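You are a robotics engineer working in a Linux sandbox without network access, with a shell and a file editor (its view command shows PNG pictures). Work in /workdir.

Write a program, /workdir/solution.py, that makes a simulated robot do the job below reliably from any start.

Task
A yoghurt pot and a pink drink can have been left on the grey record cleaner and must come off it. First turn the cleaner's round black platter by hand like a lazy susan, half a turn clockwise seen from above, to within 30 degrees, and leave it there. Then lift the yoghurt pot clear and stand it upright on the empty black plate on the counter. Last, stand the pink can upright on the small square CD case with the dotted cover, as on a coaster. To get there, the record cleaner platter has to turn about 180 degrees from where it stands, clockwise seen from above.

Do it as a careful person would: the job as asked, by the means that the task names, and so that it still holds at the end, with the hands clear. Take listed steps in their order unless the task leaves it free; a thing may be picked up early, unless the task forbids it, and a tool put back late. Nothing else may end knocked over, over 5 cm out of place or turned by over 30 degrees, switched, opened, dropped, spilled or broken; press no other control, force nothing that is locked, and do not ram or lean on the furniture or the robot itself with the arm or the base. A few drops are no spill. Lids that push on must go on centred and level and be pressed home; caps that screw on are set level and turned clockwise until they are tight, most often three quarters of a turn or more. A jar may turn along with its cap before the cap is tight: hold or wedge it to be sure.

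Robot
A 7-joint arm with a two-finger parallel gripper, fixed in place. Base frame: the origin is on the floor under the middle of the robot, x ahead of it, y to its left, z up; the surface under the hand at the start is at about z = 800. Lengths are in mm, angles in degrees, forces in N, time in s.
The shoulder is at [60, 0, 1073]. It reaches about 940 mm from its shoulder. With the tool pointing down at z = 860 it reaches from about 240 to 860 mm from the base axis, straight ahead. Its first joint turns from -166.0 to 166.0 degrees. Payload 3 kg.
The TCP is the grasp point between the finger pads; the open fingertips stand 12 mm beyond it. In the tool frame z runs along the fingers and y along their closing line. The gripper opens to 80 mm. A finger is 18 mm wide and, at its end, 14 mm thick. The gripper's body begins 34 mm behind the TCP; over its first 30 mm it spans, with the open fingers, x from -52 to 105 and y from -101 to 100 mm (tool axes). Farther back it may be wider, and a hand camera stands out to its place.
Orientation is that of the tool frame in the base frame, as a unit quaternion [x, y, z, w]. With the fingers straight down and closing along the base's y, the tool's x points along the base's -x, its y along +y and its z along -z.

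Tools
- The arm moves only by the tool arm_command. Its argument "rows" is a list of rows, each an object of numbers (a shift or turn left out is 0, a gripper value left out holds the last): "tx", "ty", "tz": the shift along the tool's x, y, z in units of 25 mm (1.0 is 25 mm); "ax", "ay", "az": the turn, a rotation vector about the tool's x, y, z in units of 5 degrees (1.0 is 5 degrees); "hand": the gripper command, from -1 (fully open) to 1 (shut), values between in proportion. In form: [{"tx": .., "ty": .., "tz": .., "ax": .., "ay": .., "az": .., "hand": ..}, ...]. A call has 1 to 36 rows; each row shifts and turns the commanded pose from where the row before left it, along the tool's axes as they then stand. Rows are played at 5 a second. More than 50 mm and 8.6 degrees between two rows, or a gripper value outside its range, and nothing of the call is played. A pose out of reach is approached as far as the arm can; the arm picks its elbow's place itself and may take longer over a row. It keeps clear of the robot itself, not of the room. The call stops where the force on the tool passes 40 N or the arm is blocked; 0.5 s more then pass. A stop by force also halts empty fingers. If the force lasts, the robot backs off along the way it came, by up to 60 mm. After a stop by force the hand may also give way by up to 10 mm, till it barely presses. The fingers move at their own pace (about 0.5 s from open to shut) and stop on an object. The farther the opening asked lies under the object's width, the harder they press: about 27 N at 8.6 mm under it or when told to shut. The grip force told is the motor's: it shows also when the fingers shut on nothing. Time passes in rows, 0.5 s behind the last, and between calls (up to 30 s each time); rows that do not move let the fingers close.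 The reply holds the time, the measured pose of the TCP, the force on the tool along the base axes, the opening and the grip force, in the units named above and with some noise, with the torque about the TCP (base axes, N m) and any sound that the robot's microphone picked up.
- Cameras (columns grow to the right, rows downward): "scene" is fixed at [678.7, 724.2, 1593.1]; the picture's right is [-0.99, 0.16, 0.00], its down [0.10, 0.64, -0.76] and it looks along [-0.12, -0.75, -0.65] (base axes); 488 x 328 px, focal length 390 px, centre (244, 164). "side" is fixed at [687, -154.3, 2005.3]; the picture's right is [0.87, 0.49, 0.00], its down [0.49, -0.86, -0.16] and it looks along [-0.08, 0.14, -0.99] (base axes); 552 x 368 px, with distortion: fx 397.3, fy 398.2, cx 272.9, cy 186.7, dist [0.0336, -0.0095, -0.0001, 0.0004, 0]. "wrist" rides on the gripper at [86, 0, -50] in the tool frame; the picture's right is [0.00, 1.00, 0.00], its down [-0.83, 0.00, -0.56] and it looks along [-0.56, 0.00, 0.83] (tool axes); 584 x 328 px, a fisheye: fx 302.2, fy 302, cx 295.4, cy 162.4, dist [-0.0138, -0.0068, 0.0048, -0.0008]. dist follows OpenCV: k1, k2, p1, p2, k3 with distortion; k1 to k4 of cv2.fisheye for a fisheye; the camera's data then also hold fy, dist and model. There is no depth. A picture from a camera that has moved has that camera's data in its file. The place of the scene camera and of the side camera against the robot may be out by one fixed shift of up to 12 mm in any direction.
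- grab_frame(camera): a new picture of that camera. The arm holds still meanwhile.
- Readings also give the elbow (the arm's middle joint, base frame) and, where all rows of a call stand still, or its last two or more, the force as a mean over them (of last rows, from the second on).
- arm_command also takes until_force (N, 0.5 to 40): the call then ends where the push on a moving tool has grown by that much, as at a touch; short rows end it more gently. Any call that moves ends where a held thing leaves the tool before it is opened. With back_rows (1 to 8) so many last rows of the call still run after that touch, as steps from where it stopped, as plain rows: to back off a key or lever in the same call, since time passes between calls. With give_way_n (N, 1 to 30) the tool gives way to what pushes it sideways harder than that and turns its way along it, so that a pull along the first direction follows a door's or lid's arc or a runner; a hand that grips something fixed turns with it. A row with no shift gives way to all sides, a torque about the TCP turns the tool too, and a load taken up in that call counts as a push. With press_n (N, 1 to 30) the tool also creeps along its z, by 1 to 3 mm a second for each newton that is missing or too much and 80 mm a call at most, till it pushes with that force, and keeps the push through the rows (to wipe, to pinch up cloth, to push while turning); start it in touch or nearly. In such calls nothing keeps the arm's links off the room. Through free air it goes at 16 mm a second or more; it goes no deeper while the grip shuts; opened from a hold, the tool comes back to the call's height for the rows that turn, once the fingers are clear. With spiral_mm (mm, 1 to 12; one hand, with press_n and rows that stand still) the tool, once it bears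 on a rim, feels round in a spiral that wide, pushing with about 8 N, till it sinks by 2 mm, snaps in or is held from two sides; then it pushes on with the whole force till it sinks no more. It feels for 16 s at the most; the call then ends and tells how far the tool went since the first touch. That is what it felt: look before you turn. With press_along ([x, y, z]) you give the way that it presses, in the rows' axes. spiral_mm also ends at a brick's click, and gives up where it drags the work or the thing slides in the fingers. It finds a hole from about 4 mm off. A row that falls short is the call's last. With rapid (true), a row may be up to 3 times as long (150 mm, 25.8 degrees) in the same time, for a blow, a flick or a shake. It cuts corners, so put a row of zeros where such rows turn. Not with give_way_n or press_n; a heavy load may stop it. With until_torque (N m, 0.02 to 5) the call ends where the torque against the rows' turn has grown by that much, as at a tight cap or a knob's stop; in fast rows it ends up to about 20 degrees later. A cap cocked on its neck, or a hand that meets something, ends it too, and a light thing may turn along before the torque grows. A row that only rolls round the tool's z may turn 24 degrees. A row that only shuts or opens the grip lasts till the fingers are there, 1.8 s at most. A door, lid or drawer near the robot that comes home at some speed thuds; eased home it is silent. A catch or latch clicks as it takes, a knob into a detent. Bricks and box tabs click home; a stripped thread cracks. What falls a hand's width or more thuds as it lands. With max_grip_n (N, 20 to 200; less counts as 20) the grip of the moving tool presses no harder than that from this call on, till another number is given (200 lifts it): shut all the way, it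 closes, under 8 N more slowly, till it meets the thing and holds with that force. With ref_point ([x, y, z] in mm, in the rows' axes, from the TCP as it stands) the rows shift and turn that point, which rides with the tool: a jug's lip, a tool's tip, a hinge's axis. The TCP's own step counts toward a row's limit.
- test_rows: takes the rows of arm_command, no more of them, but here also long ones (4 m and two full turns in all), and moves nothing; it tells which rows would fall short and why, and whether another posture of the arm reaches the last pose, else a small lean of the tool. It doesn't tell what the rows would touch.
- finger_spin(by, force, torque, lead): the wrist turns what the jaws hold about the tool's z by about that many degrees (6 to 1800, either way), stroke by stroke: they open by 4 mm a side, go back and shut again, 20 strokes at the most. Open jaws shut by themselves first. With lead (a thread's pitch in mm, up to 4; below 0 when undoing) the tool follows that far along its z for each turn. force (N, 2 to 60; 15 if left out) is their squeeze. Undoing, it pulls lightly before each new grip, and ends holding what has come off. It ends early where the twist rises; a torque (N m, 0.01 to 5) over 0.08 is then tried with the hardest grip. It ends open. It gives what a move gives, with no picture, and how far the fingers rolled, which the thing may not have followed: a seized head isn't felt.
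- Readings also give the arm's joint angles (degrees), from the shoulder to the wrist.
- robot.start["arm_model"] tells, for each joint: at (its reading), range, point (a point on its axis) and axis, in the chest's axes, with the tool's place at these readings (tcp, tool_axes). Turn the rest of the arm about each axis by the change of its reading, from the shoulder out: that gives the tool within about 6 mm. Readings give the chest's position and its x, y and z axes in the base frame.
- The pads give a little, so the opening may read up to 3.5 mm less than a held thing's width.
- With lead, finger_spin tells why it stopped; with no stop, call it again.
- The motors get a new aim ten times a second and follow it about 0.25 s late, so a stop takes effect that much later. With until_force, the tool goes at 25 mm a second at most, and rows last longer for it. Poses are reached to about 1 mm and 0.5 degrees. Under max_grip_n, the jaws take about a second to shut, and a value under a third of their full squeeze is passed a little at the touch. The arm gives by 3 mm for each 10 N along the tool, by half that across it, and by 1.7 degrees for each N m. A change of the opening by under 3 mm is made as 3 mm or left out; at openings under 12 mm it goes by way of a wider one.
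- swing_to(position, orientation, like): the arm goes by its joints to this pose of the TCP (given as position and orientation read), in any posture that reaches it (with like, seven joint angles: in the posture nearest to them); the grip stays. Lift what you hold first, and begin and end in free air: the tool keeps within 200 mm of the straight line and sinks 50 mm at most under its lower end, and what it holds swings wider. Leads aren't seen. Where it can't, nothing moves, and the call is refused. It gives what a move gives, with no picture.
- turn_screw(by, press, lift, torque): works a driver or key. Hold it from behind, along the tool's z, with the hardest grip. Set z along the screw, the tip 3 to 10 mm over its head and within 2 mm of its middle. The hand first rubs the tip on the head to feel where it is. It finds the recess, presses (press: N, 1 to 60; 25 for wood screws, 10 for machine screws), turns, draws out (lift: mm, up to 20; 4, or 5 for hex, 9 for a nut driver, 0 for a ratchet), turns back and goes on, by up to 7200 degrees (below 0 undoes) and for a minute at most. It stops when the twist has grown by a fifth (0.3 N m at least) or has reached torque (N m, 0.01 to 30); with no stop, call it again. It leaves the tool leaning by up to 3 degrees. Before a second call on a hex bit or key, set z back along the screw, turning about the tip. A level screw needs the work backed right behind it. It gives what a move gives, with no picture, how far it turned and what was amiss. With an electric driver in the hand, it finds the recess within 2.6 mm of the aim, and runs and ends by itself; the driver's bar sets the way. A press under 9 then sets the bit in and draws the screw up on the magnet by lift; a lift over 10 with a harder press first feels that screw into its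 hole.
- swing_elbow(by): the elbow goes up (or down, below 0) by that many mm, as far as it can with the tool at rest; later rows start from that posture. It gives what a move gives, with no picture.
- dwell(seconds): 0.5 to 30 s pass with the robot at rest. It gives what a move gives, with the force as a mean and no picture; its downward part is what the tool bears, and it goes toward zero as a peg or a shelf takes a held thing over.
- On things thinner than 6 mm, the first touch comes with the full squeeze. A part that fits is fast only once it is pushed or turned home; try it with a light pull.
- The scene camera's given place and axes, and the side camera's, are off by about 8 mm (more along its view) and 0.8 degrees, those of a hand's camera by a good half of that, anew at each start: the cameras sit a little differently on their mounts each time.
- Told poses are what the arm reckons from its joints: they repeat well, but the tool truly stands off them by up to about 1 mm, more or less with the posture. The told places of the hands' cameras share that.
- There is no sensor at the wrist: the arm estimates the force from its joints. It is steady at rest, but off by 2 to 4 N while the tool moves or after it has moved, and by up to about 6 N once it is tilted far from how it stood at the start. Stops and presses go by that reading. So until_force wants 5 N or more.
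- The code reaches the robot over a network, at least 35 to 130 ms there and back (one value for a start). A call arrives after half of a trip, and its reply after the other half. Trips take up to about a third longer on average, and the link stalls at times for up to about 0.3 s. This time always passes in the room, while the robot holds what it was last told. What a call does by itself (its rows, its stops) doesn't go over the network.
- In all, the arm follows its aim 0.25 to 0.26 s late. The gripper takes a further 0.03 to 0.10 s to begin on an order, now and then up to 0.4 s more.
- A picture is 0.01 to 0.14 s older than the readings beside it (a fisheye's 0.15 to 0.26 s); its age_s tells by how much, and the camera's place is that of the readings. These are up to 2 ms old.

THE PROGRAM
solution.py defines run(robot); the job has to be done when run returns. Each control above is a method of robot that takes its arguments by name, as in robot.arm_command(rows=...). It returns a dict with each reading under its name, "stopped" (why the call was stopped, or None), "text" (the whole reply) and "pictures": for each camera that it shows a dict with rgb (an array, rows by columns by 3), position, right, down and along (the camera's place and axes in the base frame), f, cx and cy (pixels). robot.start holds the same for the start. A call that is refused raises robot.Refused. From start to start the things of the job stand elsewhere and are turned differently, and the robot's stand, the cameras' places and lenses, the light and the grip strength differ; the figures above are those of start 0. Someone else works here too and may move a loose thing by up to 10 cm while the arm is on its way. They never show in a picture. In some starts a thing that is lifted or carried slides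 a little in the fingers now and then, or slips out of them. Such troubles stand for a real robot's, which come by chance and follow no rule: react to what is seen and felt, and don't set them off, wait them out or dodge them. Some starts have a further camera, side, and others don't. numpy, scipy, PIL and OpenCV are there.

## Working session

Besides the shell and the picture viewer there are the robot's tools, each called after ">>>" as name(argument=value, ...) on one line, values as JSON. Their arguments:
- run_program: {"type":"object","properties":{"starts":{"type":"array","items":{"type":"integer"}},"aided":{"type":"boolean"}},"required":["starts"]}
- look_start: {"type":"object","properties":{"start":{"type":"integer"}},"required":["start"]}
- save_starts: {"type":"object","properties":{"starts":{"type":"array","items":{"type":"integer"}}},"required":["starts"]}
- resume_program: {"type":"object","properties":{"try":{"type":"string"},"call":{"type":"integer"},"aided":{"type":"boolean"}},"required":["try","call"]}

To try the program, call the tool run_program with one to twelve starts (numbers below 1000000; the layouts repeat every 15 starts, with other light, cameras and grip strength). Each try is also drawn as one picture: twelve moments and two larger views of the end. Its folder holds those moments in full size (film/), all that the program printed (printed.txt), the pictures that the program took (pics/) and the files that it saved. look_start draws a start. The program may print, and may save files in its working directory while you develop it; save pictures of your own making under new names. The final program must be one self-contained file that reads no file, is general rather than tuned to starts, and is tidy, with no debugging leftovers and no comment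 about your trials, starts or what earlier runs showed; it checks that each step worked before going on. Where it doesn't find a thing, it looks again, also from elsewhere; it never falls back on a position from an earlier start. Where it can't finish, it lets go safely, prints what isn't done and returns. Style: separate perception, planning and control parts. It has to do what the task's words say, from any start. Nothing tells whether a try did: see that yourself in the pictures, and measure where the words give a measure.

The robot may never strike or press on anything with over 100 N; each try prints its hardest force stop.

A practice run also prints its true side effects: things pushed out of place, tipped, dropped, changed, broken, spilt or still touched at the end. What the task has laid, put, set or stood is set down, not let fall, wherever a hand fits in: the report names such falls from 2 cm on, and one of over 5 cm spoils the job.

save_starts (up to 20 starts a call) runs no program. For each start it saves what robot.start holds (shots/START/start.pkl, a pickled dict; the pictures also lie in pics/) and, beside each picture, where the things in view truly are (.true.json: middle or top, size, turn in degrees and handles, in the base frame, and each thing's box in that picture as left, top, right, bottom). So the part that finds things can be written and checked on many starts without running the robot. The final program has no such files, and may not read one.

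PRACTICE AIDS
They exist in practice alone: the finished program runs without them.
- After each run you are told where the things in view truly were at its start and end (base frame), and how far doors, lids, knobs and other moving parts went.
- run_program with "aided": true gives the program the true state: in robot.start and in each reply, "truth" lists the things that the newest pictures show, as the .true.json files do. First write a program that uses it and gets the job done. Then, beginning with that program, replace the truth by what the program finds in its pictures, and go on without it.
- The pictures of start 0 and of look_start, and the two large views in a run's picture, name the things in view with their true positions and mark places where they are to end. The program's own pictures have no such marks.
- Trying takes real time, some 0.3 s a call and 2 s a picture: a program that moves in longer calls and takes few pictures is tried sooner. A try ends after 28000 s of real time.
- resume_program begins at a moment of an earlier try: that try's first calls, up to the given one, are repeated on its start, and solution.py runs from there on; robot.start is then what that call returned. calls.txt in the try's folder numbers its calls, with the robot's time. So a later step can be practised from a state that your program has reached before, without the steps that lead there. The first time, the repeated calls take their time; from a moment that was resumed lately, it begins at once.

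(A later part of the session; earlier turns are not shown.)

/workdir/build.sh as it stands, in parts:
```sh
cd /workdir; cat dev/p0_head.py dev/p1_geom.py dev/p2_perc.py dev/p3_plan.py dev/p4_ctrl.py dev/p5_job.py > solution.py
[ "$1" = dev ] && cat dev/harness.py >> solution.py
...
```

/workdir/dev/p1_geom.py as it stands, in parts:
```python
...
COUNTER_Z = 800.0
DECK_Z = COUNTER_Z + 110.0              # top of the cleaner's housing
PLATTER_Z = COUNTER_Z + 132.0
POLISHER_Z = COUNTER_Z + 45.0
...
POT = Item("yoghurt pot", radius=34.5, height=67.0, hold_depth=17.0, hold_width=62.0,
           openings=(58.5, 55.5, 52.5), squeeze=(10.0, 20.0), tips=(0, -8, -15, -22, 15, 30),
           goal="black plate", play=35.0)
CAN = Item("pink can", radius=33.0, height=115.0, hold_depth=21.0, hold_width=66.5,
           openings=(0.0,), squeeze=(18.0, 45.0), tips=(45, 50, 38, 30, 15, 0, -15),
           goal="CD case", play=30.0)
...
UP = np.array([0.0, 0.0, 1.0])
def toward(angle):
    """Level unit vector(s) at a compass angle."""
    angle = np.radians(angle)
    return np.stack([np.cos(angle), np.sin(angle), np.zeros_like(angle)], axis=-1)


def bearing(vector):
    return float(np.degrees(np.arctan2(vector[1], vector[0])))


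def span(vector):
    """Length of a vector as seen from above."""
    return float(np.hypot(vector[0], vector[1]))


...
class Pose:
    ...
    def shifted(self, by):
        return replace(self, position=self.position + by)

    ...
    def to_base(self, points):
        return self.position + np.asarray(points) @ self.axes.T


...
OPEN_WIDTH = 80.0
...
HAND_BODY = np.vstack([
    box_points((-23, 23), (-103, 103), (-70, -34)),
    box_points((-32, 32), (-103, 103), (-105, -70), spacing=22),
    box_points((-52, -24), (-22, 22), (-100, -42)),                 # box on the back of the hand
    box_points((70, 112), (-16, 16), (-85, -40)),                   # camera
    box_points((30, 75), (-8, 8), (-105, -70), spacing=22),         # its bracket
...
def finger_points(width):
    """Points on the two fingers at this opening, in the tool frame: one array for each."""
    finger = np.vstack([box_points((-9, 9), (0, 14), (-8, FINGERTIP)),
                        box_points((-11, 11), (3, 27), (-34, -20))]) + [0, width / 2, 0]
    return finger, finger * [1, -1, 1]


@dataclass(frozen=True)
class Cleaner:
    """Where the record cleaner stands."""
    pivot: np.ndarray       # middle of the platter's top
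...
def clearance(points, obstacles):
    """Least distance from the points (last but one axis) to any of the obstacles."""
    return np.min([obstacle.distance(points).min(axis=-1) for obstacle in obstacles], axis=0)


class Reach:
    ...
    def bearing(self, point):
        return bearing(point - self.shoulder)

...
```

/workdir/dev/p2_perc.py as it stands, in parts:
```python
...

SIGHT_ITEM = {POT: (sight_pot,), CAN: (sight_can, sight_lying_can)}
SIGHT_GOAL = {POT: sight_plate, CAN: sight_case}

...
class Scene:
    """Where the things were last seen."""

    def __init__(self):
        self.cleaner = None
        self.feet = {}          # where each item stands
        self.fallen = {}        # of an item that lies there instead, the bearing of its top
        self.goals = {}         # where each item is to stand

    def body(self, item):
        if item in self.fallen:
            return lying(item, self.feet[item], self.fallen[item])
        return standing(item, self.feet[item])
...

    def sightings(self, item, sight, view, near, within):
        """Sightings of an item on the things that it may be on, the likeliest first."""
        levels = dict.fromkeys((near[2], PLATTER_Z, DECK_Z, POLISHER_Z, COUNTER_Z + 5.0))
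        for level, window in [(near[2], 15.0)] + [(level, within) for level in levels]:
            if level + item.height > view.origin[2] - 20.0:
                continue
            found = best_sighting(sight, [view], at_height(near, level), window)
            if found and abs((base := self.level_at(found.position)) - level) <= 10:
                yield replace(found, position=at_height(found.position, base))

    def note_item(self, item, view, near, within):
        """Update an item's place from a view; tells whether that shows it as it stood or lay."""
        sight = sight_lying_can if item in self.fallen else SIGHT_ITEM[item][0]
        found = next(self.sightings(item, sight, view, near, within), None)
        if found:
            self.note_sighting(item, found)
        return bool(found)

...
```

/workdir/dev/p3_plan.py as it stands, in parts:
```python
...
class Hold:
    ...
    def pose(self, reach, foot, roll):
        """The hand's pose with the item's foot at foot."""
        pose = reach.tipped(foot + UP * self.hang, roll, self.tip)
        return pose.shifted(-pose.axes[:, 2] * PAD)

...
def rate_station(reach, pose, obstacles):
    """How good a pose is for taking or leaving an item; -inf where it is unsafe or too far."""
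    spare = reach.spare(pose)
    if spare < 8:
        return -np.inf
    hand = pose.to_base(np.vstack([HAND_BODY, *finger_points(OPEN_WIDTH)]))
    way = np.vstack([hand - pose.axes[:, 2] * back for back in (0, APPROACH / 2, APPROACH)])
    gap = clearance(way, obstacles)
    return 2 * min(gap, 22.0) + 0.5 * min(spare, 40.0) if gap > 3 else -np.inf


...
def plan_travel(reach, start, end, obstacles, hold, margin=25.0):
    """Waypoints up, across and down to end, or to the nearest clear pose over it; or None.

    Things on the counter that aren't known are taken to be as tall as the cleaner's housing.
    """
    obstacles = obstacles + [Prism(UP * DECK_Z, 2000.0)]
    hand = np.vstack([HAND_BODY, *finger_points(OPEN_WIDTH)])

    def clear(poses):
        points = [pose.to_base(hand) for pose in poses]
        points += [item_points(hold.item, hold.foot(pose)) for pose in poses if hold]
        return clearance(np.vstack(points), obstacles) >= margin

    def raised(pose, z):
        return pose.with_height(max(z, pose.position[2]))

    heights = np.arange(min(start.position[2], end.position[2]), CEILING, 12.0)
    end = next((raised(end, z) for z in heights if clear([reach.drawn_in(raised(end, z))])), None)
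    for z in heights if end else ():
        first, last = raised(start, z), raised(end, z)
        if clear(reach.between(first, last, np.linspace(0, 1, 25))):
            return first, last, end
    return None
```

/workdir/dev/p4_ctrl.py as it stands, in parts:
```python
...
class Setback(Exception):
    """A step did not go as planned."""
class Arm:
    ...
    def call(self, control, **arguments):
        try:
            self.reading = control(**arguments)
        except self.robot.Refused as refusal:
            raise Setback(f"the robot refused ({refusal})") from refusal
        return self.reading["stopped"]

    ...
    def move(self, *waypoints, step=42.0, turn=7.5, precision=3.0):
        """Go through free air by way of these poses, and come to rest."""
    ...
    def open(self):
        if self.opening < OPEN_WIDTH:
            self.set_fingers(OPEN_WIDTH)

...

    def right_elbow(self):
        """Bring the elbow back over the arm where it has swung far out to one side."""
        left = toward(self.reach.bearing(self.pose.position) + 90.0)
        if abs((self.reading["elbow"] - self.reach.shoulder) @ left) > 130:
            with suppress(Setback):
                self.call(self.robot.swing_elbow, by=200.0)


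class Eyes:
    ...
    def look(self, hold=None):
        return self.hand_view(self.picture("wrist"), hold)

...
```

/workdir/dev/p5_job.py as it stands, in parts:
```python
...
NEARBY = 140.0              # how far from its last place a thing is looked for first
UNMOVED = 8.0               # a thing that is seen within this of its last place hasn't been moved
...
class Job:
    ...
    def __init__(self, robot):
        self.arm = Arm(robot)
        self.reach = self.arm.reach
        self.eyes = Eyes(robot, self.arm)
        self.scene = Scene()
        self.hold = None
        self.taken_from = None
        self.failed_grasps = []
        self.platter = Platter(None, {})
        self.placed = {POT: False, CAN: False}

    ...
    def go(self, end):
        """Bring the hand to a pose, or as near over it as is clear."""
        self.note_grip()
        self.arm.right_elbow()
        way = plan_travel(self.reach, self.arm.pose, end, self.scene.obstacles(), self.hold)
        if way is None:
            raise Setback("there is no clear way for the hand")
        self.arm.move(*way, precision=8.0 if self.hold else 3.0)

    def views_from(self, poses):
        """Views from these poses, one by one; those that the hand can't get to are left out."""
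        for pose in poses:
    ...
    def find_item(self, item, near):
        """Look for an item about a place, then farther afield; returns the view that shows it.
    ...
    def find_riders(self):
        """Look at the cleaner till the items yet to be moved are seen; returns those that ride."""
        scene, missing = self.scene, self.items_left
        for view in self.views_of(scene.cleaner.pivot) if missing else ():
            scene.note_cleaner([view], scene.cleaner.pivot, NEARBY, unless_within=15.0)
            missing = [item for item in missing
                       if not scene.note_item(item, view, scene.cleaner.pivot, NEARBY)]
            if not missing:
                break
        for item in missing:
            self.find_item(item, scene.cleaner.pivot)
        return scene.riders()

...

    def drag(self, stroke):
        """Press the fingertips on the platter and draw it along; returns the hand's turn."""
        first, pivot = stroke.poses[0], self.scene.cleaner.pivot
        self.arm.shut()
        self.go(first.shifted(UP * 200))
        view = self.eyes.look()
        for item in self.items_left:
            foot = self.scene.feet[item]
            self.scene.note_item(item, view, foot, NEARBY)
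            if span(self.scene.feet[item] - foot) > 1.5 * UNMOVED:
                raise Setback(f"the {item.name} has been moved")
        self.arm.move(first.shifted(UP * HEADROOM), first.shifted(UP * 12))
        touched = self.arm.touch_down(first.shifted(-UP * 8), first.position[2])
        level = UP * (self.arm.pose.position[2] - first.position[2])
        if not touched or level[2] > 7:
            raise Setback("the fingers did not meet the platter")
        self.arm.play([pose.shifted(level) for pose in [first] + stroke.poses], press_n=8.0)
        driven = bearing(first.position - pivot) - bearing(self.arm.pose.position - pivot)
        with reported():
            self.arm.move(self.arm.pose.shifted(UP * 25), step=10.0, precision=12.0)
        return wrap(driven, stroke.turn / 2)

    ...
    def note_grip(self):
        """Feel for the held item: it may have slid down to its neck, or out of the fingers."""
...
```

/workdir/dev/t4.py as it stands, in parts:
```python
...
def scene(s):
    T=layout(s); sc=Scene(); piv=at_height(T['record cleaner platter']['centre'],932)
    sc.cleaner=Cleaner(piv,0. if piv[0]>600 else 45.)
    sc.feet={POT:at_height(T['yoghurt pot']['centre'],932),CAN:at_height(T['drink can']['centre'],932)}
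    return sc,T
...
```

View /workdir/v.png

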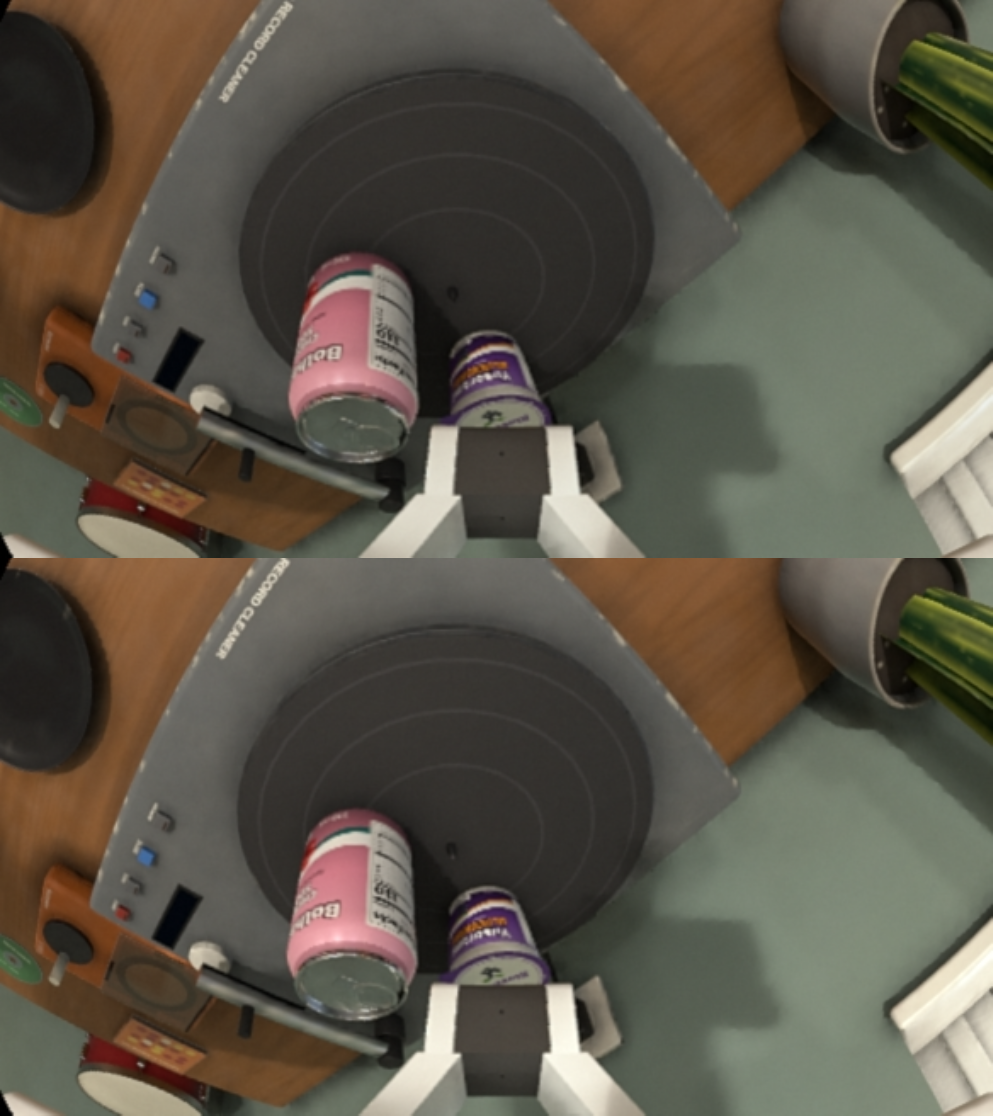

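```bash
cd /workdir && python3 - <<'E'
def sub(p, old, new):
    s=open(p).read(); assert s.count(old)==1, (p, old, s.count(old)); open(p,'w').write(s.replace(old,new))
sub('dev/p2_perc.py','''    def sightings(self, item, sight, view, near, within):
        """Sightings of an item on the things that it may be on, the likeliest first."""
        levels = dict.fromkeys((near[2], PLATTER_Z, DECK_Z, POLISHER_Z, COUNTER_Z + 5.0))
''','''    def sightings(self, item, sight, view, near, within, other_levels=LEVELS):
        """Sightings of an item on near's level and on others, the likeliest first."""
        levels = dict.fromkeys((near[2], *other_levels))
''')
sub('dev/p2_perc.py','''    """Where the things were last seen."""

''','''    """Where the things were last seen."""
    LEVELS = (PLATTER_Z, DECK_Z, POLISHER_Z, COUNTER_Z + 5.0)       # where an item may be

''')
sub('dev/p2_perc.py','''        """Update an item's place from a view; tells whether that shows it as it stood or lay."""
        sight = sight_lying_can if item in self.fallen else SIGHT_ITEM[item][0]
        found = next(self.sightings(item, sight, view, near, within), None)
''','''        """Update an item's place from a view; tells whether that shows it on near's level."""
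        sight = SIGHT_ITEM[item][item in self.fallen]
        found = next(self.sightings(item, sight, view, near, within, other_levels=()), None)
''')
sub('dev/p2_perc.py','''SIGHT_ITEM = {POT: (sight_pot,), CAN: (sight_can, sight_lying_can)}
''','''SIGHT_ITEM = {POT: (sight_pot,), CAN: (sight_can, sight_lying_can)}     # upright, then fallen
''')
sub('dev/p4_ctrl.py','''    def right_elbow(self):
        """Bring the elbow back over the arm where it has swung far out to one side."""
        left = toward(self.reach.bearing(self.pose.position) + 90.0)
        if abs((self.reading["elbow"] - self.reach.shoulder) @ left) > 130:
            with suppress(Setback):
                self.call(self.robot.swing_elbow, by=200.0)
''','''    def untwist(self):
        """Bring the arm back into its upright plane where it has wandered far out of it."""
        _, _, twist, elbow, _, wrist, roll = self.reading["joint angles"]
        if abs(twist) > 50:
            like = [self.reach.bearing(self.pose.position), 0.0, 0.0, elbow, 0.0, wrist, roll]
            with suppress(Setback):
                self.call(self.robot.swing_to, position=self.reading["position"],
                          orientation=self.reading["orientation"], like=like)
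''')
sub('dev/p5_job.py','''        self.note_grip()
        self.arm.right_elbow()
        way = plan_travel(self.reach, self.arm.pose, end, self.scene.obstacles(), self.hold)
        if way is None:
            raise Setback("there is no clear way for the hand")
        self.arm.move(*way, precision=8.0 if self.hold else 3.0)
''','''        self.note_grip()
        obstacles = self.scene.obstacles()
        way = plan_travel(self.reach, self.arm.pose, end, obstacles, self.hold)
        if way is None:
            raise Setback("there is no clear way for the hand")
        self.arm.move(*way, precision=8.0 if self.hold else 3.0)
        if not self.hold and clearance(self.arm.pose.to_base(OPEN_HAND), obstacles) > 60:
            self.arm.untwist()
''')
sub('dev/p5_job.py','''        self.go(first.shifted(UP * 200))
        view = self.eyes.look()
        for item in self.items_left:
            foot = self.scene.feet[item]
            self.scene.note_item(item, view, foot, NEARBY)
            if span(self.scene.feet[item] - foot) > 1.5 * UNMOVED:
                raise Setback(f"the {item.name} has been moved")
''','''        self.go(first.shifted(UP * 200))
        self.check_unmoved()
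''')
sub('dev/p5_job.py','''    def drag(self, stroke):
''','''    def check_unmoved(self):
        """See that no item shows at a new place; each such sighting is followed up only once."""
        view = self.eyes.look()
        for item in self.items_left:
            foot = self.scene.feet[item]
            seen = next(self.scene.sightings(item, SIGHT_ITEM[item][0], view, foot, NEARBY), None)
            known = [foot] + self.followed_up
            if seen and all(span(seen.position - place) > 1.5 * UNMOVED for place in known):
                self.followed_up.append(seen.position)
                raise Setback(f"the {item.name} seems to have been moved")

    def drag(self, stroke):
''')
sub('dev/p5_job.py','''        self.failed_grasps = []
        self.platter''','''        self.failed_grasps = []
        self.followed_up = []
        self.platter''')
sub('dev/p5_job.py','''            self.find_item(item, scene.cleaner.pivot)
''','''            self.find_item(item, scene.feet.get(item, scene.cleaner.pivot))
''')
sub('dev/p1_geom.py','''    return finger, finger * [1, -1, 1]

''','''    return finger, finger * [1, -1, 1]


OPEN_HAND = np.vstack([HAND_BODY, *finger_points(OPEN_WIDTH)])

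''')
sub('dev/p3_plan.py','''    hand = pose.to_base(np.vstack([HAND_BODY, *finger_points(OPEN_WIDTH)]))
''','''    hand = pose.to_base(OPEN_HAND)
''')
sub('dev/p3_plan.py','''    hand = np.vstack([HAND_BODY, *finger_points(OPEN_WIDTH)])

    def clear(poses):
        points = [pose.to_base(hand) for pose in poses]
''','''
    def clear(poses):
        points = [pose.to_base(OPEN_HAND) for pose in poses]
''')
E
bash build.sh && awk 'length>100{print FILENAME": "FNR": "length}' solution.py; bash build.sh dev; cat dev/perturb.py dev/spin.py dev/drop.py
```

```text
# ---- development: a wrong memory stands for a thing that has been moved ----
_rng, _once = np.random.default_rng(), set()
def _wrap_job(name, spoil):
    plain = getattr(Job, name)
    def spoiled(self, *a, **k):
        key = (name, self.hold.item.name if self.hold else getattr(a[0], 'name', '') if a else '')
        if key not in _once:
            _once.add(key)
            if _rng.random() < 0.7: spoil(self, *a)
        return plain(self, *a, **k)
    setattr(Job, name, spoiled)
def _shift(): return toward(_rng.uniform(0, 360)) * _rng.uniform(25, 100)
def _spoil_goal(self):
    by = _shift(); self.scene.goals[self.hold.item] = self.scene.goals[self.hold.item] + by; _p('  ## goal', np.round(by))
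def _spoil_item(self, item):
    for _ in range(200):
        by = _shift(); new = self.scene.feet[item] + by
        if span(new - self.scene.cleaner.pivot) < 105 and all(span(new - f) > 75 for i, f in self.scene.feet.items() if i is not item):
            self.scene.feet[item] = new; _p('  ## item', item.name, np.round(by)); return
_wrap_job('put', _spoil_goal); _wrap_job('pick', _spoil_item)

# ---- development: a stroke that the program doesn't count stands for a spin of the platter ----
_rng2, _plain_pick, _spun = np.random.default_rng(), Job.pick, []
_victim = (POT, CAN)[_rng2.integers(2)]
def _pick(self, item):
    if item is _victim and not _spun:
        _spun.append(1); feet = dict(self.scene.feet)
        stroke = plan_stroke(self.reach, self.scene, _rng2.choice([-1, 1]) * _rng2.uniform(25, 150), margin=14.0)
        if stroke:
            _p('  ## spin', round(stroke.turn)); self.drag(stroke); self.arm.open()
            self.go(self.arm.pose.with_height(1150.0))
            for v in self.views_from(rim_viewpoint(self.reach, self.scene.cleaner, s) for s in RIM_SIDES): pass
            self.scene.feet = feet
    return _plain_pick(self, item)
Job.pick = _pick

# ---- development: the can is tipped over on the counter, to practise taking up a fallen can ----
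_rng3, _plain_put, _drops = np.random.default_rng(), Job.put, []
def _put(self):
    if self.hold.item is CAN and not _drops:
        _drops.append(1); arm, sc = self.arm, self.scene
        for _ in range(3000):
            f = sc.goals[CAN] + np.r_[_rng3.normal(size=2) * 120, 0]; f[2] = COUNTER_Z
            local = (f - sc.cleaner.pivot) @ yaw_matrix(sc.cleaner.yaw)
            pose = self.reach.tipped(f + UP * 100, _rng3.uniform(-190, 100), -5.0)
            if (-300 < local[0] < 100 and -690 < local[1] and self.reach.distance(f) < 760 and self.reach.spare(pose) > 20
                    and min(o.distance(f + UP * 20) for o in sc.cleaner.obstacles()) > 85): break
        _p('  ## tip at', np.round(f), 'heading', round(pose.heading))
        self.go(pose.shifted(UP * 150)); arm.move(pose.shifted(UP * 20)); arm.feel(pose.shifted(-UP * 25)); arm.open()
        arm.move(arm.pose.shifted(UP * 80))
        raise Setback('practice drop')
    return _plain_put(self)
Job.put = _put
def _quick(self): self.platter.turned = 180.0
def _transfer(self, item, plain=Job.transfer):
    if item is CAN: return plain(self, item)
    self.placed[POT] = True
Job.turn_platter, Job.transfer = _quick, _transfer
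_is_placed = Job.is_placed
Job.is_placed = lambda self, item: True if item is POT else _is_placed(self, item)
```

>>> run_program(starts=[500,404,210,200,208,211,3,4], aided=true)

```text
start 500: the program ran to its end; ended at 197 s after 78 calls; force stops 0; side effects: none; picture: runs/032_start500/film.png
truly, at the start (base frame, mm): record cleaner platter middle [768.0, 240.0, 924.0], turned to -0.0 degrees (shut 0.0, open 360.0); yoghurt pot middle [819.0, 233.0, 966.0], turned 71.0 degrees; side plate middle [395.0, 31.0, 810.0], turned -100.0 degrees; drink can middle [721.0, 298.0, 989.0], turned -1.0 degrees; compact disc case middle [760.0, -428.0, 805.0], turned 167.0 degrees; record cleaner power button middle [600.0, 0.0, 913.0], slid to -0.0 (shut 0.0, open 2.0); record cleaner turn button middle [600.0, 40.0, 913.0], slid to -0.0 (shut 0.0, open 2.0); record cleaner fluid button middle [600.0, 80.0, 913.0], slid to -0.0 (shut 0.0, open 2.0); record cleaner vacuum button middle [600.0, 120.0, 913.0], slid to -0.0 (shut 0.0, open 2.0); record cleaner velvet lips middle [731.0, 15.0, 935.0], slid to -0.0 (shut 0.0, open 4.0); disc polisher crank middle [542.0, -215.0, 850.0], turned to 0.0 degrees (shut 0.0, open 360.0)
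truly, at the end (base frame, mm): record cleaner platter middle [768.0, 240.0, 924.0], turned to 179.5 degrees (shut 0.0, open 360.0); yoghurt pot middle [393.0, 30.0, 840.0], turned -126.0 degrees; side plate middle [395.0, 31.0, 810.0], turned -100.0 degrees; drink can middle [760.0, -429.0, 868.0], turned 139.0 degrees; compact disc case middle [760.0, -428.0, 805.0], turned 167.0 degrees; record cleaner turn button middle [600.0, 40.0, 913.0], slid to -0.0 (shut 0.0, open 2.0); record cleaner power button middle [600.0, 0.0, 913.0], slid to -0.0 (shut 0.0, open 2.0); record cleaner fluid button middle [600.0, 80.0, 913.0], slid to -0.0 (shut 0.0, open 2.0); record cleaner vacuum button middle [600.0, 120.0, 913.0], slid to -0.0 (shut 0.0, open 2.0); record cleaner velvet lips middle [731.0, 15.0, 935.0], slid to -0.0 (shut 0.0, open 4.0); disc polisher crank middle [542.0, -215.0, 850.0], turned to 0.0 degrees (shut 0.0, open 360.0); record cleaner suction arm middle [795.0, 15.0, 948.0], turned to 0.0 degrees (shut 0.0, open 50.0); disc polisher middle [620.0, -210.0, 820.0], turned -90.0 degrees; record cleaner middle [750.0, 190.0, 867.0], turned -90.0 degrees
truly, parts that move: record cleaner platter turns from 0 (shut) to 360 (open) degrees: -0 at the start, -0.4 to 180.4 on the way, 179.5 at the end; record cleaner power button slides from 0 (shut) to 2 (open) mm: -0 at the start, -0 to -0 on the way, -0 at the end; record cleaner turn button slides from 0 (shut) to 2 (open) mm: -0 at the start, -0 to -0 on the way, -0 at the end; record cleaner fluid button slides from 0 (shut) to 2 (open) mm: -0 at the start, -0 to -0 on the way, -0 at the end; record cleaner vacuum button slides from 0 (shut) to 2 (open) mm: -0 at the start, -0 to -0 on the way, -0 at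 the end; record cleaner velvet lips slides from 0 (shut) to 4 (open) mm: -0 at the start, -0 to -0 on the way, -0 at the end; disc polisher crank turns from 0 (shut) to 360 (open) degrees: 0 at the start, 0 to 0 on the way, 0 at the end; record cleaner suction arm turns from 0 (shut) to 50 (open) degrees: 0 at the start, 0 to 0 on the way, 0 at the end
Done; the platter has turned by 178 degrees.

start 404: the program ran to its end; ended at 238 s after 91 calls; force stops 0; side effects: none; picture: runs/032_start404/film.png
truly, at the start (base frame, mm): record cleaner platter middle [338.0, 748.0, 924.0], turned to -0.0 degrees (shut 0.0, open 360.0); yoghurt pot middle [403.0, 768.0, 966.0], turned -68.0 degrees; side plate middle [187.0, 363.0, 810.0], turned -142.0 degrees; drink can middle [326.0, 689.0, 989.0], turned -42.0 degrees; compact disc case middle [805.0, 225.0, 805.0], turned -141.0 degrees; disc polisher crank middle [500.0, 266.0, 850.0], turned to 0.0 degrees (shut 0.0, open 360.0); record cleaner power button middle [389.0, 460.0, 913.0], slid to -0.0 (shut 0.0, open 2.0); disc polisher lid middle [586.0, 360.0, 842.0], turned to -0.0 degrees (shut 0.0, open 105.0); disc polisher middle [552.0, 325.0, 820.0], turned -45.0 degrees; record cleaner turn button middle [361.0, 488.0, 913.0], slid to -0.0 (shut 0.0, open 2.0)
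truly, at the end (base frame, mm): record cleaner platter middle [338.0, 748.0, 924.0], turned to 182.9 degrees (shut 0.0, open 360.0); yoghurt pot middle [187.0, 360.0, 840.0], turned 106.0 degrees; side plate middle [187.0, 363.0, 810.0], turned -142.0 degrees; drink can middle [809.0, 228.0, 868.0], turned 70.0 degrees; compact disc case middle [805.0, 225.0, 805.0], turned -141.0 degrees; record cleaner fluid button middle [332.0, 516.0, 913.0], slid to -0.0 (shut 0.0, open 2.0); record cleaner turn button middle [361.0, 488.0, 913.0], slid to -0.0 (shut 0.0, open 2.0); record cleaner vacuum button middle [304.0, 544.0, 913.0], slid to -0.0 (shut 0.0, open 2.0); record cleaner power button middle [389.0, 460.0, 913.0], slid to -0.0 (shut 0.0, open 2.0); record cleaner velvet lips middle [471.0, 563.0, 935.0], slid to -0.0 (shut 0.0, open 4.0); velvet record brush middle [0.0, 566.0, 816.0], turned 125.0 degrees; disc polisher crank middle [500.0, 266.0, 850.0], turned to 0.0 degrees (shut 0.0, open 360.0)
truly, parts that move: record cleaner platter turns from 0 (shut) to 360 (open) degrees: -0 at the start, -0 to 183.1 on the way, 182.9 at the end; disc polisher crank turns from 0 (shut) to 360 (open) degrees: 0 at the start, 0 to 0 on the way, 0 at the end; record cleaner power button slides from 0 (shut) to 2 (open) mm: -0 at the start, -0 to -0 on the way, -0 at the end; disc polisher lid turns from 0 (shut) to 105 (open) degrees: -0 at the start, -0 to -0 on the way, -0 at the end; record cleaner turn button slides from 0 (shut) to 2 (open) mm: -0 at the start, -0 to -0 on the way, -0 at the end; record cleaner vacuum button slides from 0 (shut) to 2 (open) mm: -0 at the start, -0 to -0 on the way, -0 at the end; record cleaner fluid button slides from 0 (shut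) to 2 (open) mm: -0 at the start, -0 to -0 on the way, -0 at the end; record cleaner velvet lips slides from 0 (shut) to 4 (open) mm: -0 at the start, -0 to -0 on the way, -0 at the end
Setback: the arm was stopped (stopped in row 12: the held thing left the tool; the commanded pose is now the measured one).
Done; the platter has turned by 183 degrees.

start 210: the program ran to its end; ended at 182 s after 68 calls; force stops 0; side effects: none; picture: runs/032_start210/film.png
truly, at the start (base frame, mm): record cleaner platter middle [768.0, 290.0, 924.0], turned to 0.0 degrees (shut 0.0, open 360.0); yoghurt pot middle [795.0, 314.0, 966.0], turned 90.0 degrees; side plate middle [418.0, 166.0, 810.0], turned -175.0 degrees; drink can middle [682.0, 283.0, 989.0], turned 21.0 degrees; compact disc case middle [614.0, -391.0, 805.0], turned -122.0 degrees; record cleaner vacuum button middle [600.0, 170.0, 913.0], slid to -0.0 (shut 0.0, open 2.0); record cleaner fluid button middle [600.0, 130.0, 913.0], slid to -0.0 (shut 0.0, open 2.0); record cleaner turn button middle [600.0, 90.0, 913.0], slid to -0.0 (shut 0.0, open 2.0); record cleaner power button middle [600.0, 50.0, 913.0], slid to -0.0 (shut 0.0, open 2.0); velvet record brush middle [400.0, 400.0, 816.0], turned 80.0 degrees
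truly, at the end (base frame, mm): record cleaner platter middle [768.0, 290.0, 924.0], turned to 181.1 degrees (shut 0.0, open 360.0); yoghurt pot middle [418.0, 166.0, 840.0], turned -88.0 degrees; side plate middle [418.0, 166.0, 810.0], turned -175.0 degrees; drink can middle [616.0, -391.0, 868.0], turned 144.0 degrees; compact disc case middle [614.0, -391.0, 805.0], turned -122.0 degrees; record cleaner vacuum button middle [600.0, 170.0, 913.0], slid to -0.0 (shut 0.0, open 2.0); record cleaner fluid button middle [600.0, 130.0, 913.0], slid to -0.0 (shut 0.0, open 2.0); record cleaner turn button middle [600.0, 90.0, 913.0], slid to -0.0 (shut 0.0, open 2.0); record cleaner power button middle [600.0, 50.0, 913.0], slid to -0.0 (shut 0.0, open 2.0); record cleaner velvet lips middle [731.0, 65.0, 935.0], slid to -0.0 (shut 0.0, open 4.0); velvet record brush middle [400.0, 400.0, 816.0], turned 80.0 degrees; record cleaner suction arm middle [795.0, 65.0, 948.0], turned to 0.0 degrees (shut 0.0, open 50.0)
truly, parts that move: record cleaner platter turns from 0 (shut) to 360 (open) degrees: 0 at the start, -0.3 to 181.8 on the way, 181.1 at the end; record cleaner vacuum button slides from 0 (shut) to 2 (open) mm: -0 at the start, -0 to -0 on the way, -0 at the end; record cleaner fluid button slides from 0 (shut) to 2 (open) mm: -0 at the start, -0 to -0 on the way, -0 at the end; record cleaner turn button slides from 0 (shut) to 2 (open) mm: -0 at the start, -0 to -0 on the way, -0 at the end; record cleaner power button slides from 0 (shut) to 2 (open) mm: -0 at the start, -0 to -0 on the way, -0 at the end; record cleaner suction arm turns from 0 (shut) to 50 (open) degrees: 0 at the start, 0 to 0 on the way, 0 at the end; record cleaner velvet lips slides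 from 0 (shut) to 4 (open) mm: -0 at the start, -0 to -0 on the way, -0 at the end; disc polisher lid turns from 0 (shut) to 105 (open) degrees: -0 at the start, -0 to -0 on the way, -0 at the end
Done; the platter has turned by 180 degrees.

start 200: the program ran to its end; ended at 207 s after 80 calls; force stops 0; side effects: none; picture: runs/032_start200/film.png
truly, at the start (base frame, mm): record cleaner platter middle [768.0, 240.0, 924.0], turned to 0.0 degrees (shut 0.0, open 360.0); yoghurt pot middle [819.0, 233.0, 966.0], turned 70.0 degrees; side plate middle [395.0, 31.0, 810.0], turned -100.0 degrees; drink can middle [721.0, 298.0, 989.0], turned -1.0 degrees; compact disc case middle [760.0, -428.0, 805.0], turned 167.0 degrees; record cleaner vacuum button middle [600.0, 120.0, 913.0], slid to -0.0 (shut 0.0, open 2.0); record cleaner fluid button middle [600.0, 80.0, 913.0], slid to -0.0 (shut 0.0, open 2.0); record cleaner turn button middle [600.0, 40.0, 913.0], slid to -0.0 (shut 0.0, open 2.0); record cleaner power button middle [600.0, 0.0, 913.0], slid to -0.0 (shut 0.0, open 2.0)
truly, at the end (base frame, mm): record cleaner platter middle [768.0, 240.0, 924.0], turned to 178.0 degrees (shut 0.0, open 360.0); yoghurt pot middle [395.0, 30.0, 840.0], turned -123.0 degrees; side plate middle [395.0, 31.0, 810.0], turned -100.0 degrees; drink can middle [761.0, -428.0, 868.0], turned 139.0 degrees; compact disc case middle [760.0, -428.0, 805.0], turned 167.0 degrees; record cleaner turn button middle [600.0, 40.0, 913.0], slid to -0.0 (shut 0.0, open 2.0); record cleaner power button middle [600.0, 0.0, 913.0], slid to -0.0 (shut 0.0, open 2.0); record cleaner fluid button middle [600.0, 80.0, 913.0], slid to -0.0 (shut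 0.0, open 2.0); record cleaner vacuum button middle [600.0, 120.0, 913.0], slid to -0.0 (shut 0.0, open 2.0); record cleaner velvet lips middle [731.0, 15.0, 935.0], slid to -0.0 (shut 0.0, open 4.0); record cleaner suction arm middle [795.0, 15.0, 948.0], turned to 0.0 degrees (shut 0.0, open 50.0); disc polisher crank middle [542.0, -215.0, 850.0], turned to 0.0 degrees (shut 0.0, open 360.0); disc polisher middle [620.0, -210.0, 820.0], turned -90.0 degrees; record cleaner middle [750.0, 190.0, 867.0], turned -90.0 degrees
truly, parts that move: record cleaner platter turns from 0 (shut) to 360 (open) degrees: 0 at the start, -0.2 to 178 on the way, 178 at the end; record cleaner vacuum button slides from 0 (shut) to 2 (open) mm: -0 at the start, -0 to -0 on the way, -0 at the end; record cleaner fluid button slides from 0 (shut) to 2 (open) mm: -0 at the start, -0 to -0 on the way, -0 at the end; record cleaner turn button slides from 0 (shut) to 2 (open) mm: -0 at the start, -0 to -0 on the way, -0 at the end; record cleaner power button slides from 0 (shut) to 2 (open) mm: -0 at the start, -0 to -0 on the way, -0 at the end; record cleaner velvet lips slides from 0 (shut) to 4 (open) mm: -0 at the start, -0 to -0 on the way, -0 at the end; record cleaner suction arm turns from 0 (shut) to 50 (open) degrees: 0 at the start, 0 to 0 on the way, 0 at the end; disc polisher lid turns from 0 (shut) to 105 (open) degrees: -0 at the start, -0 to -0 on the way, -0 at the end
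Done; the platter has turned by 178 degrees.

start 208: the program ran to its end; ended at 274 s after 98 calls; force stops 0; side effects: soda can tipped; picture: runs/032_start208/film.png
truly, at the start (base frame, mm): record cleaner platter middle [409.0, 607.0, 924.0], turned to 0.0 degrees (shut 0.0, open 360.0); yoghurt pot middle [372.0, 689.0, 966.0], turned 111.0 degrees; side plate middle [361.0, 163.0, 810.0], turned 45.0 degrees; drink can middle [400.0, 563.0, 989.0], turned -48.0 degrees; compact disc case middle [916.0, 195.0, 805.0], turned -37.0 degrees; record cleaner vacuum button middle [375.0, 403.0, 913.0], slid to -0.0 (shut 0.0, open 2.0); record cleaner fluid button middle [403.0, 375.0, 913.0], slid to -0.0 (shut 0.0, open 2.0); record cleaner turn button middle [431.0, 346.0, 913.0], slid to -0.0 (shut 0.0, open 2.0); record cleaner power button middle [460.0, 318.0, 913.0], slid to -0.0 (shut 0.0, open 2.0)
truly, at the end (base frame, mm): record cleaner platter middle [409.0, 607.0, 924.0], turned to 178.5 degrees (shut 0.0, open 360.0); yoghurt pot middle [361.0, 161.0, 840.0], turned -92.0 degrees; side plate middle [361.0, 163.0, 810.0], turned 45.0 degrees; drink can middle [805.0, 232.0, 833.0], turned 7.0 degrees; compact disc case middle [923.0, 192.0, 805.0], turned -34.0 degrees; disc polisher lid middle [655.0, 217.0, 842.0], turned to -0.0 degrees (shut 0.0, open 105.0); disc polisher middle [620.0, 183.0, 820.0], turned -46.0 degrees; disc polisher crank middle [568.0, 124.0, 850.0], turned to -0.0 degrees (shut 0.0, open 360.0); record cleaner suction arm middle [587.0, 466.0, 948.0], turned to 0.0 degrees (shut 0.0, open 50.0); record cleaner velvet lips middle [542.0, 421.0, 935.0], slid to -0.0 (shut 0.0, open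 4.0); record cleaner power button middle [460.0, 318.0, 913.0], slid to -0.0 (shut 0.0, open 2.0)
truly, parts that move: record cleaner platter turns from 0 (shut) to 360 (open) degrees: 0 at the start, 0 to 179.3 on the way, 178.5 at the end; record cleaner vacuum button slides from 0 (shut) to 2 (open) mm: -0 at the start, -0 to -0 on the way, -0 at the end; record cleaner fluid button slides from 0 (shut) to 2 (open) mm: -0 at the start, -0 to -0 on the way, -0 at the end; record cleaner turn button slides from 0 (shut) to 2 (open) mm: -0 at the start, -0 to -0 on the way, -0 at the end; record cleaner power button slides from 0 (shut) to 2 (open) mm: -0 at the start, -0 to -0 on the way, -0 at the end; record cleaner velvet lips slides from 0 (shut) to 4 (open) mm: -0 at the start, -0 to -0 on the way, -0 at the end; record cleaner suction arm turns from 0 (shut) to 50 (open) degrees: 0 at the start, 0 to 0 on the way, 0 at the end; disc polisher crank turns from 0 (shut) to 360 (open) degrees: 0 at the start, 0 to 0 on the way, -0 at the end
Setback: the arm was stopped (stopped in row 14: the held thing left the tool; the commanded pose is now the measured one).
Setback: the arm was stopped (stopped in row 16: the held thing left the tool; the commanded pose is now the measured one).
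Setback: the pink can can't be reached.
Setback: the pink can can't be reached.
Setback: the pink can can't be reached.
Setback: the pink can can't be reached.
Setback: the pink can can't be reached.
Setback: the pink can can't be reached.
Setback: the pink can can't be reached.
Setback: the pink can can't be reached.
Setback: the pink can could not be stood on the CD case.
Not done: stand the pink can on the CD case.

start 211: the program ran to its end; ended at 177 s after 71 calls; force stops 0; side effects: none; picture: runs/032_start211/film.png
truly, at the start (base frame, mm): record cleaner platter middle [718.0, 290.0, 924.0], turned to -0.0 degrees (shut 0.0, open 360.0); yoghurt pot middle [778.0, 342.0, 966.0], turned -160.0 degrees; side plate middle [371.0, 55.0, 810.0], turned 87.0 degrees; drink can middle [675.0, 325.0, 989.0], turned -96.0 degrees; compact disc case middle [812.0, -301.0, 805.0], turned -164.0 degrees; record cleaner vacuum button middle [550.0, 170.0, 913.0], slid to -0.0 (shut 0.0, open 2.0); record cleaner fluid button middle [550.0, 130.0, 913.0], slid to -0.0 (shut 0.0, open 2.0); record cleaner turn button middle [550.0, 90.0, 913.0], slid to -0.0 (shut 0.0, open 2.0); record cleaner power button middle [550.0, 50.0, 913.0], slid to -0.0 (shut 0.0, open 2.0); record cleaner velvet lips middle [681.0, 65.0, 935.0], slid to -0.0 (shut 0.0, open 4.0); record cleaner suction arm middle [745.0, 65.0, 948.0], turned to 0.0 degrees (shut 0.0, open 50.0); record cleaner middle [700.0, 240.0, 867.0], turned -90.0 degrees
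truly, at the end (base frame, mm): record cleaner platter middle [718.0, 290.0, 924.0], turned to 180.6 degrees (shut 0.0, open 360.0); yoghurt pot middle [373.0, 54.0, 840.0], turned 172.0 degrees; side plate middle [371.0, 55.0, 810.0], turned 87.0 degrees; drink can middle [813.0, -301.0, 868.0], turned 41.0 degrees; compact disc case middle [812.0, -301.0, 805.0], turned -164.0 degrees; record cleaner power button middle [550.0, 50.0, 913.0], slid to -0.0 (shut 0.0, open 2.0); record cleaner turn button middle [550.0, 90.0, 913.0], slid to -0.0 (shut 0.0, open 2.0); record cleaner fluid button middle [550.0, 130.0, 913.0], slid to -0.0 (shut 0.0, open 2.0); record cleaner vacuum button middle [550.0, 170.0, 913.0], slid to -0.0 (shut 0.0, open 2.0); record cleaner velvet lips middle [681.0, 65.0, 935.0], slid to -0.0 (shut 0.0, open 4.0); record cleaner suction arm middle [745.0, 65.0, 948.0], turned to 0.0 degrees (shut 0.0, open 50.0); disc polisher crank middle [492.0, -165.0, 850.0], turned to 0.0 degrees (shut 0.0, open 360.0); disc polisher middle [570.0, -160.0, 820.0], turned -90.0 degrees; disc polisher lid middle [619.0, -160.0, 842.0], turned to -0.0 degrees (shut 0.0, open 105.0); record cleaner middle [700.0, 240.0, 867.0], turned -90.0 degrees
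truly, parts that move: record cleaner platter turns from 0 (shut) to 360 (open) degrees: -0 at the start, -0.2 to 182.1 on the way, 180.6 at the end; record cleaner vacuum button slides from 0 (shut) to 2 (open) mm: -0 at the start, -0 to -0 on the way, -0 at the end; record cleaner fluid button slides from 0 (shut) to 2 (open) mm: -0 at the start, -0 to -0 on the way, -0 at the end; record cleaner turn button slides from 0 (shut) to 2 (open) mm: -0 at the start, -0 to -0 on the way, -0 at the end; record cleaner power button slides from 0 (shut) to 2 (open) mm: -0 at the start, -0 to -0 on the way, -0 at the end; record cleaner velvet lips slides from 0 (shut) to 4 (open) mm: -0 at the start, -0 to -0 on the way, -0 at the end; record cleaner suction arm turns from 0 (shut) to 50 (open) degrees: 0 at the start, 0 to 0 on the way, 0 at the end; disc polisher crank turns from 0 (shut) to 360 (open) degrees: 0 at the start, 0 to 0 on the way, 0 at the end
Done; the platter has turned by 180 degrees.

start 3: the program ran to its end; ended at 201 s after 75 calls; force stops 0; side effects: none; picture: runs/032_start3/film.png
truly, at the start (base frame, mm): record cleaner platter middle [373.0, 783.0, 924.0], turned to 0.0 degrees (shut 0.0, open 360.0); yoghurt pot middle [398.0, 855.0, 966.0], turned 168.0 degrees; side plate middle [312.0, 391.0, 810.0], turned -132.0 degrees; drink can middle [286.0, 800.0, 989.0], turned 121.0 degrees; compact disc case middle [742.0, 170.0, 805.0], turned -61.0 degrees
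truly, at the end (base frame, mm): record cleaner platter middle [373.0, 783.0, 924.0], turned to 182.1 degrees (shut 0.0, open 360.0); yoghurt pot middle [311.0, 390.0, 840.0], turned -24.0 degrees; side plate middle [312.0, 391.0, 810.0], turned -132.0 degrees; drink can middle [743.0, 169.0, 868.0], turned -109.0 degrees; compact disc case middle [742.0, 170.0, 805.0], turned -62.0 degrees; record cleaner power button middle [424.0, 495.0, 913.0], slid to -0.0 (shut 0.0, open 2.0); record cleaner turn button middle [396.0, 523.0, 913.0], slid to -0.0 (shut 0.0, open 2.0); record cleaner fluid button middle [368.0, 552.0, 913.0], slid to -0.0 (shut 0.0, open 2.0); record cleaner vacuum button middle [339.0, 580.0, 913.0], slid to -0.0 (shut 0.0, open 2.0); disc polisher crank middle [536.0, 302.0, 850.0], turned to 0.0 degrees (shut 0.0, open 360.0); record cleaner suction arm middle [551.0, 643.0, 948.0], turned to 0.0 degrees (shut 0.0, open 50.0); disc polisher middle [587.0, 361.0, 820.0], turned -45.0 degrees
truly, parts that move: record cleaner platter turns from 0 (shut) to 360 (open) degrees: 0 at the start, 0 to 182.1 on the way, 182.1 at the end; record cleaner fluid button slides from 0 (shut) to 2 (open) mm: -0 at the start, -0 to -0 on the way, -0 at the end; record cleaner vacuum button slides from 0 (shut) to 2 (open) mm: -0 at the start, -0 to -0 on the way, -0 at the end; record cleaner turn button slides from 0 (shut) to 2 (open) mm: -0 at the start, -0 to -0 on the way, -0 at the end; record cleaner power button slides from 0 (shut) to 2 (open) mm: -0 at the start, -0 to -0 on the way, -0 at the end; record cleaner suction arm turns from 0 (shut) to 50 (open) degrees: 0 at the start, 0 to 0 on the way, 0 at the end; record cleaner velvet lips slides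 from 0 (shut) to 4 (open) mm: -0 at the start, -0 to -0 on the way, -0 at the end; disc polisher lid turns from 0 (shut) to 105 (open) degrees: -0 at the start, -0 to -0 on the way, -0 at the end
Done; the platter has turned by 183 degrees.

start 4: the program ran to its end; ended at 186 s after 74 calls; force stops 0; side effects: none; picture: runs/032_start4/film.png
truly, at the start (base frame, mm): record cleaner platter middle [338.0, 677.0, 924.0], turned to -0.0 degrees (shut 0.0, open 360.0); yoghurt pot middle [347.0, 777.0, 966.0], turned 122.0 degrees; side plate middle [175.0, 333.0, 810.0], turned 114.0 degrees; drink can middle [265.0, 634.0, 989.0], turned -162.0 degrees; compact disc case middle [902.0, 258.0, 805.0], turned 148.0 degrees; record cleaner vacuum button middle [304.0, 474.0, 913.0], slid to -0.0 (shut 0.0, open 2.0); record cleaner fluid button middle [332.0, 445.0, 913.0], slid to -0.0 (shut 0.0, open 2.0); record cleaner turn button middle [361.0, 417.0, 913.0], slid to -0.0 (shut 0.0, open 2.0); record cleaner power button middle [389.0, 389.0, 913.0], slid to -0.0 (shut 0.0, open 2.0); record cleaner velvet lips middle [471.0, 492.0, 935.0], slid to -0.0 (shut 0.0, open 4.0); record cleaner suction arm middle [516.0, 537.0, 948.0], turned to 0.0 degrees (shut 0.0, open 50.0); record cleaner middle [361.0, 629.0, 867.0], turned -45.0 degrees; velvet record brush middle [0.0, 495.0, 816.0], turned 125.0 degrees
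truly, at the end (base frame, mm): record cleaner platter middle [338.0, 677.0, 924.0], turned to 180.8 degrees (shut 0.0, open 360.0); yoghurt pot middle [175.0, 331.0, 840.0], turned -52.0 degrees; side plate middle [175.0, 333.0, 810.0], turned 114.0 degrees; drink can middle [902.0, 256.0, 868.0], turned -28.0 degrees; compact disc case middle [902.0, 258.0, 805.0], turned 148.0 degrees; record cleaner vacuum button middle [304.0, 474.0, 913.0], slid to -0.0 (shut 0.0, open 2.0); record cleaner fluid button middle [332.0, 445.0, 913.0], slid to -0.0 (shut 0.0, open 2.0); record cleaner turn button middle [361.0, 417.0, 913.0], slid to -0.0 (shut 0.0, open 2.0); record cleaner power button middle [389.0, 389.0, 913.0], slid to -0.0 (shut 0.0, open 2.0); record cleaner velvet lips middle [471.0, 492.0, 935.0], slid to -0.0 (shut 0.0, open 4.0); velvet record brush middle [0.0, 495.0, 816.0], turned 125.0 degrees; record cleaner suction arm middle [516.0, 537.0, 948.0], turned to 0.0 degrees (shut 0.0, open 50.0); record cleaner middle [361.0, 629.0, 867.0], turned -45.0 degrees
truly, parts that move: record cleaner platter turns from 0 (shut) to 360 (open) degrees: -0 at the start, -0.2 to 181.9 on the way, 180.8 at the end; record cleaner vacuum button slides from 0 (shut) to 2 (open) mm: -0 at the start, -0 to -0 on the way, -0 at the end; record cleaner fluid button slides from 0 (shut) to 2 (open) mm: -0 at the start, -0 to -0 on the way, -0 at the end; record cleaner turn button slides from 0 (shut) to 2 (open) mm: -0 at the start, -0 to -0 on the way, -0 at the end; record cleaner power button slides from 0 (shut) to 2 (open) mm: -0 at the start, -0 to -0 on the way, -0 at the end; record cleaner velvet lips slides from 0 (shut) to 4 (open) mm: -0 at the start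, -0 to -0 on the way, -0 at the end; record cleaner suction arm turns from 0 (shut) to 50 (open) degrees: 0 at the start, 0 to 0 on the way, 0 at the end; disc polisher lid turns from 0 (shut) to 105 (open) degrees: -0 at the start, -0 to -0 on the way, -0 at the end
Done; the platter has turned by 182 degrees.
```

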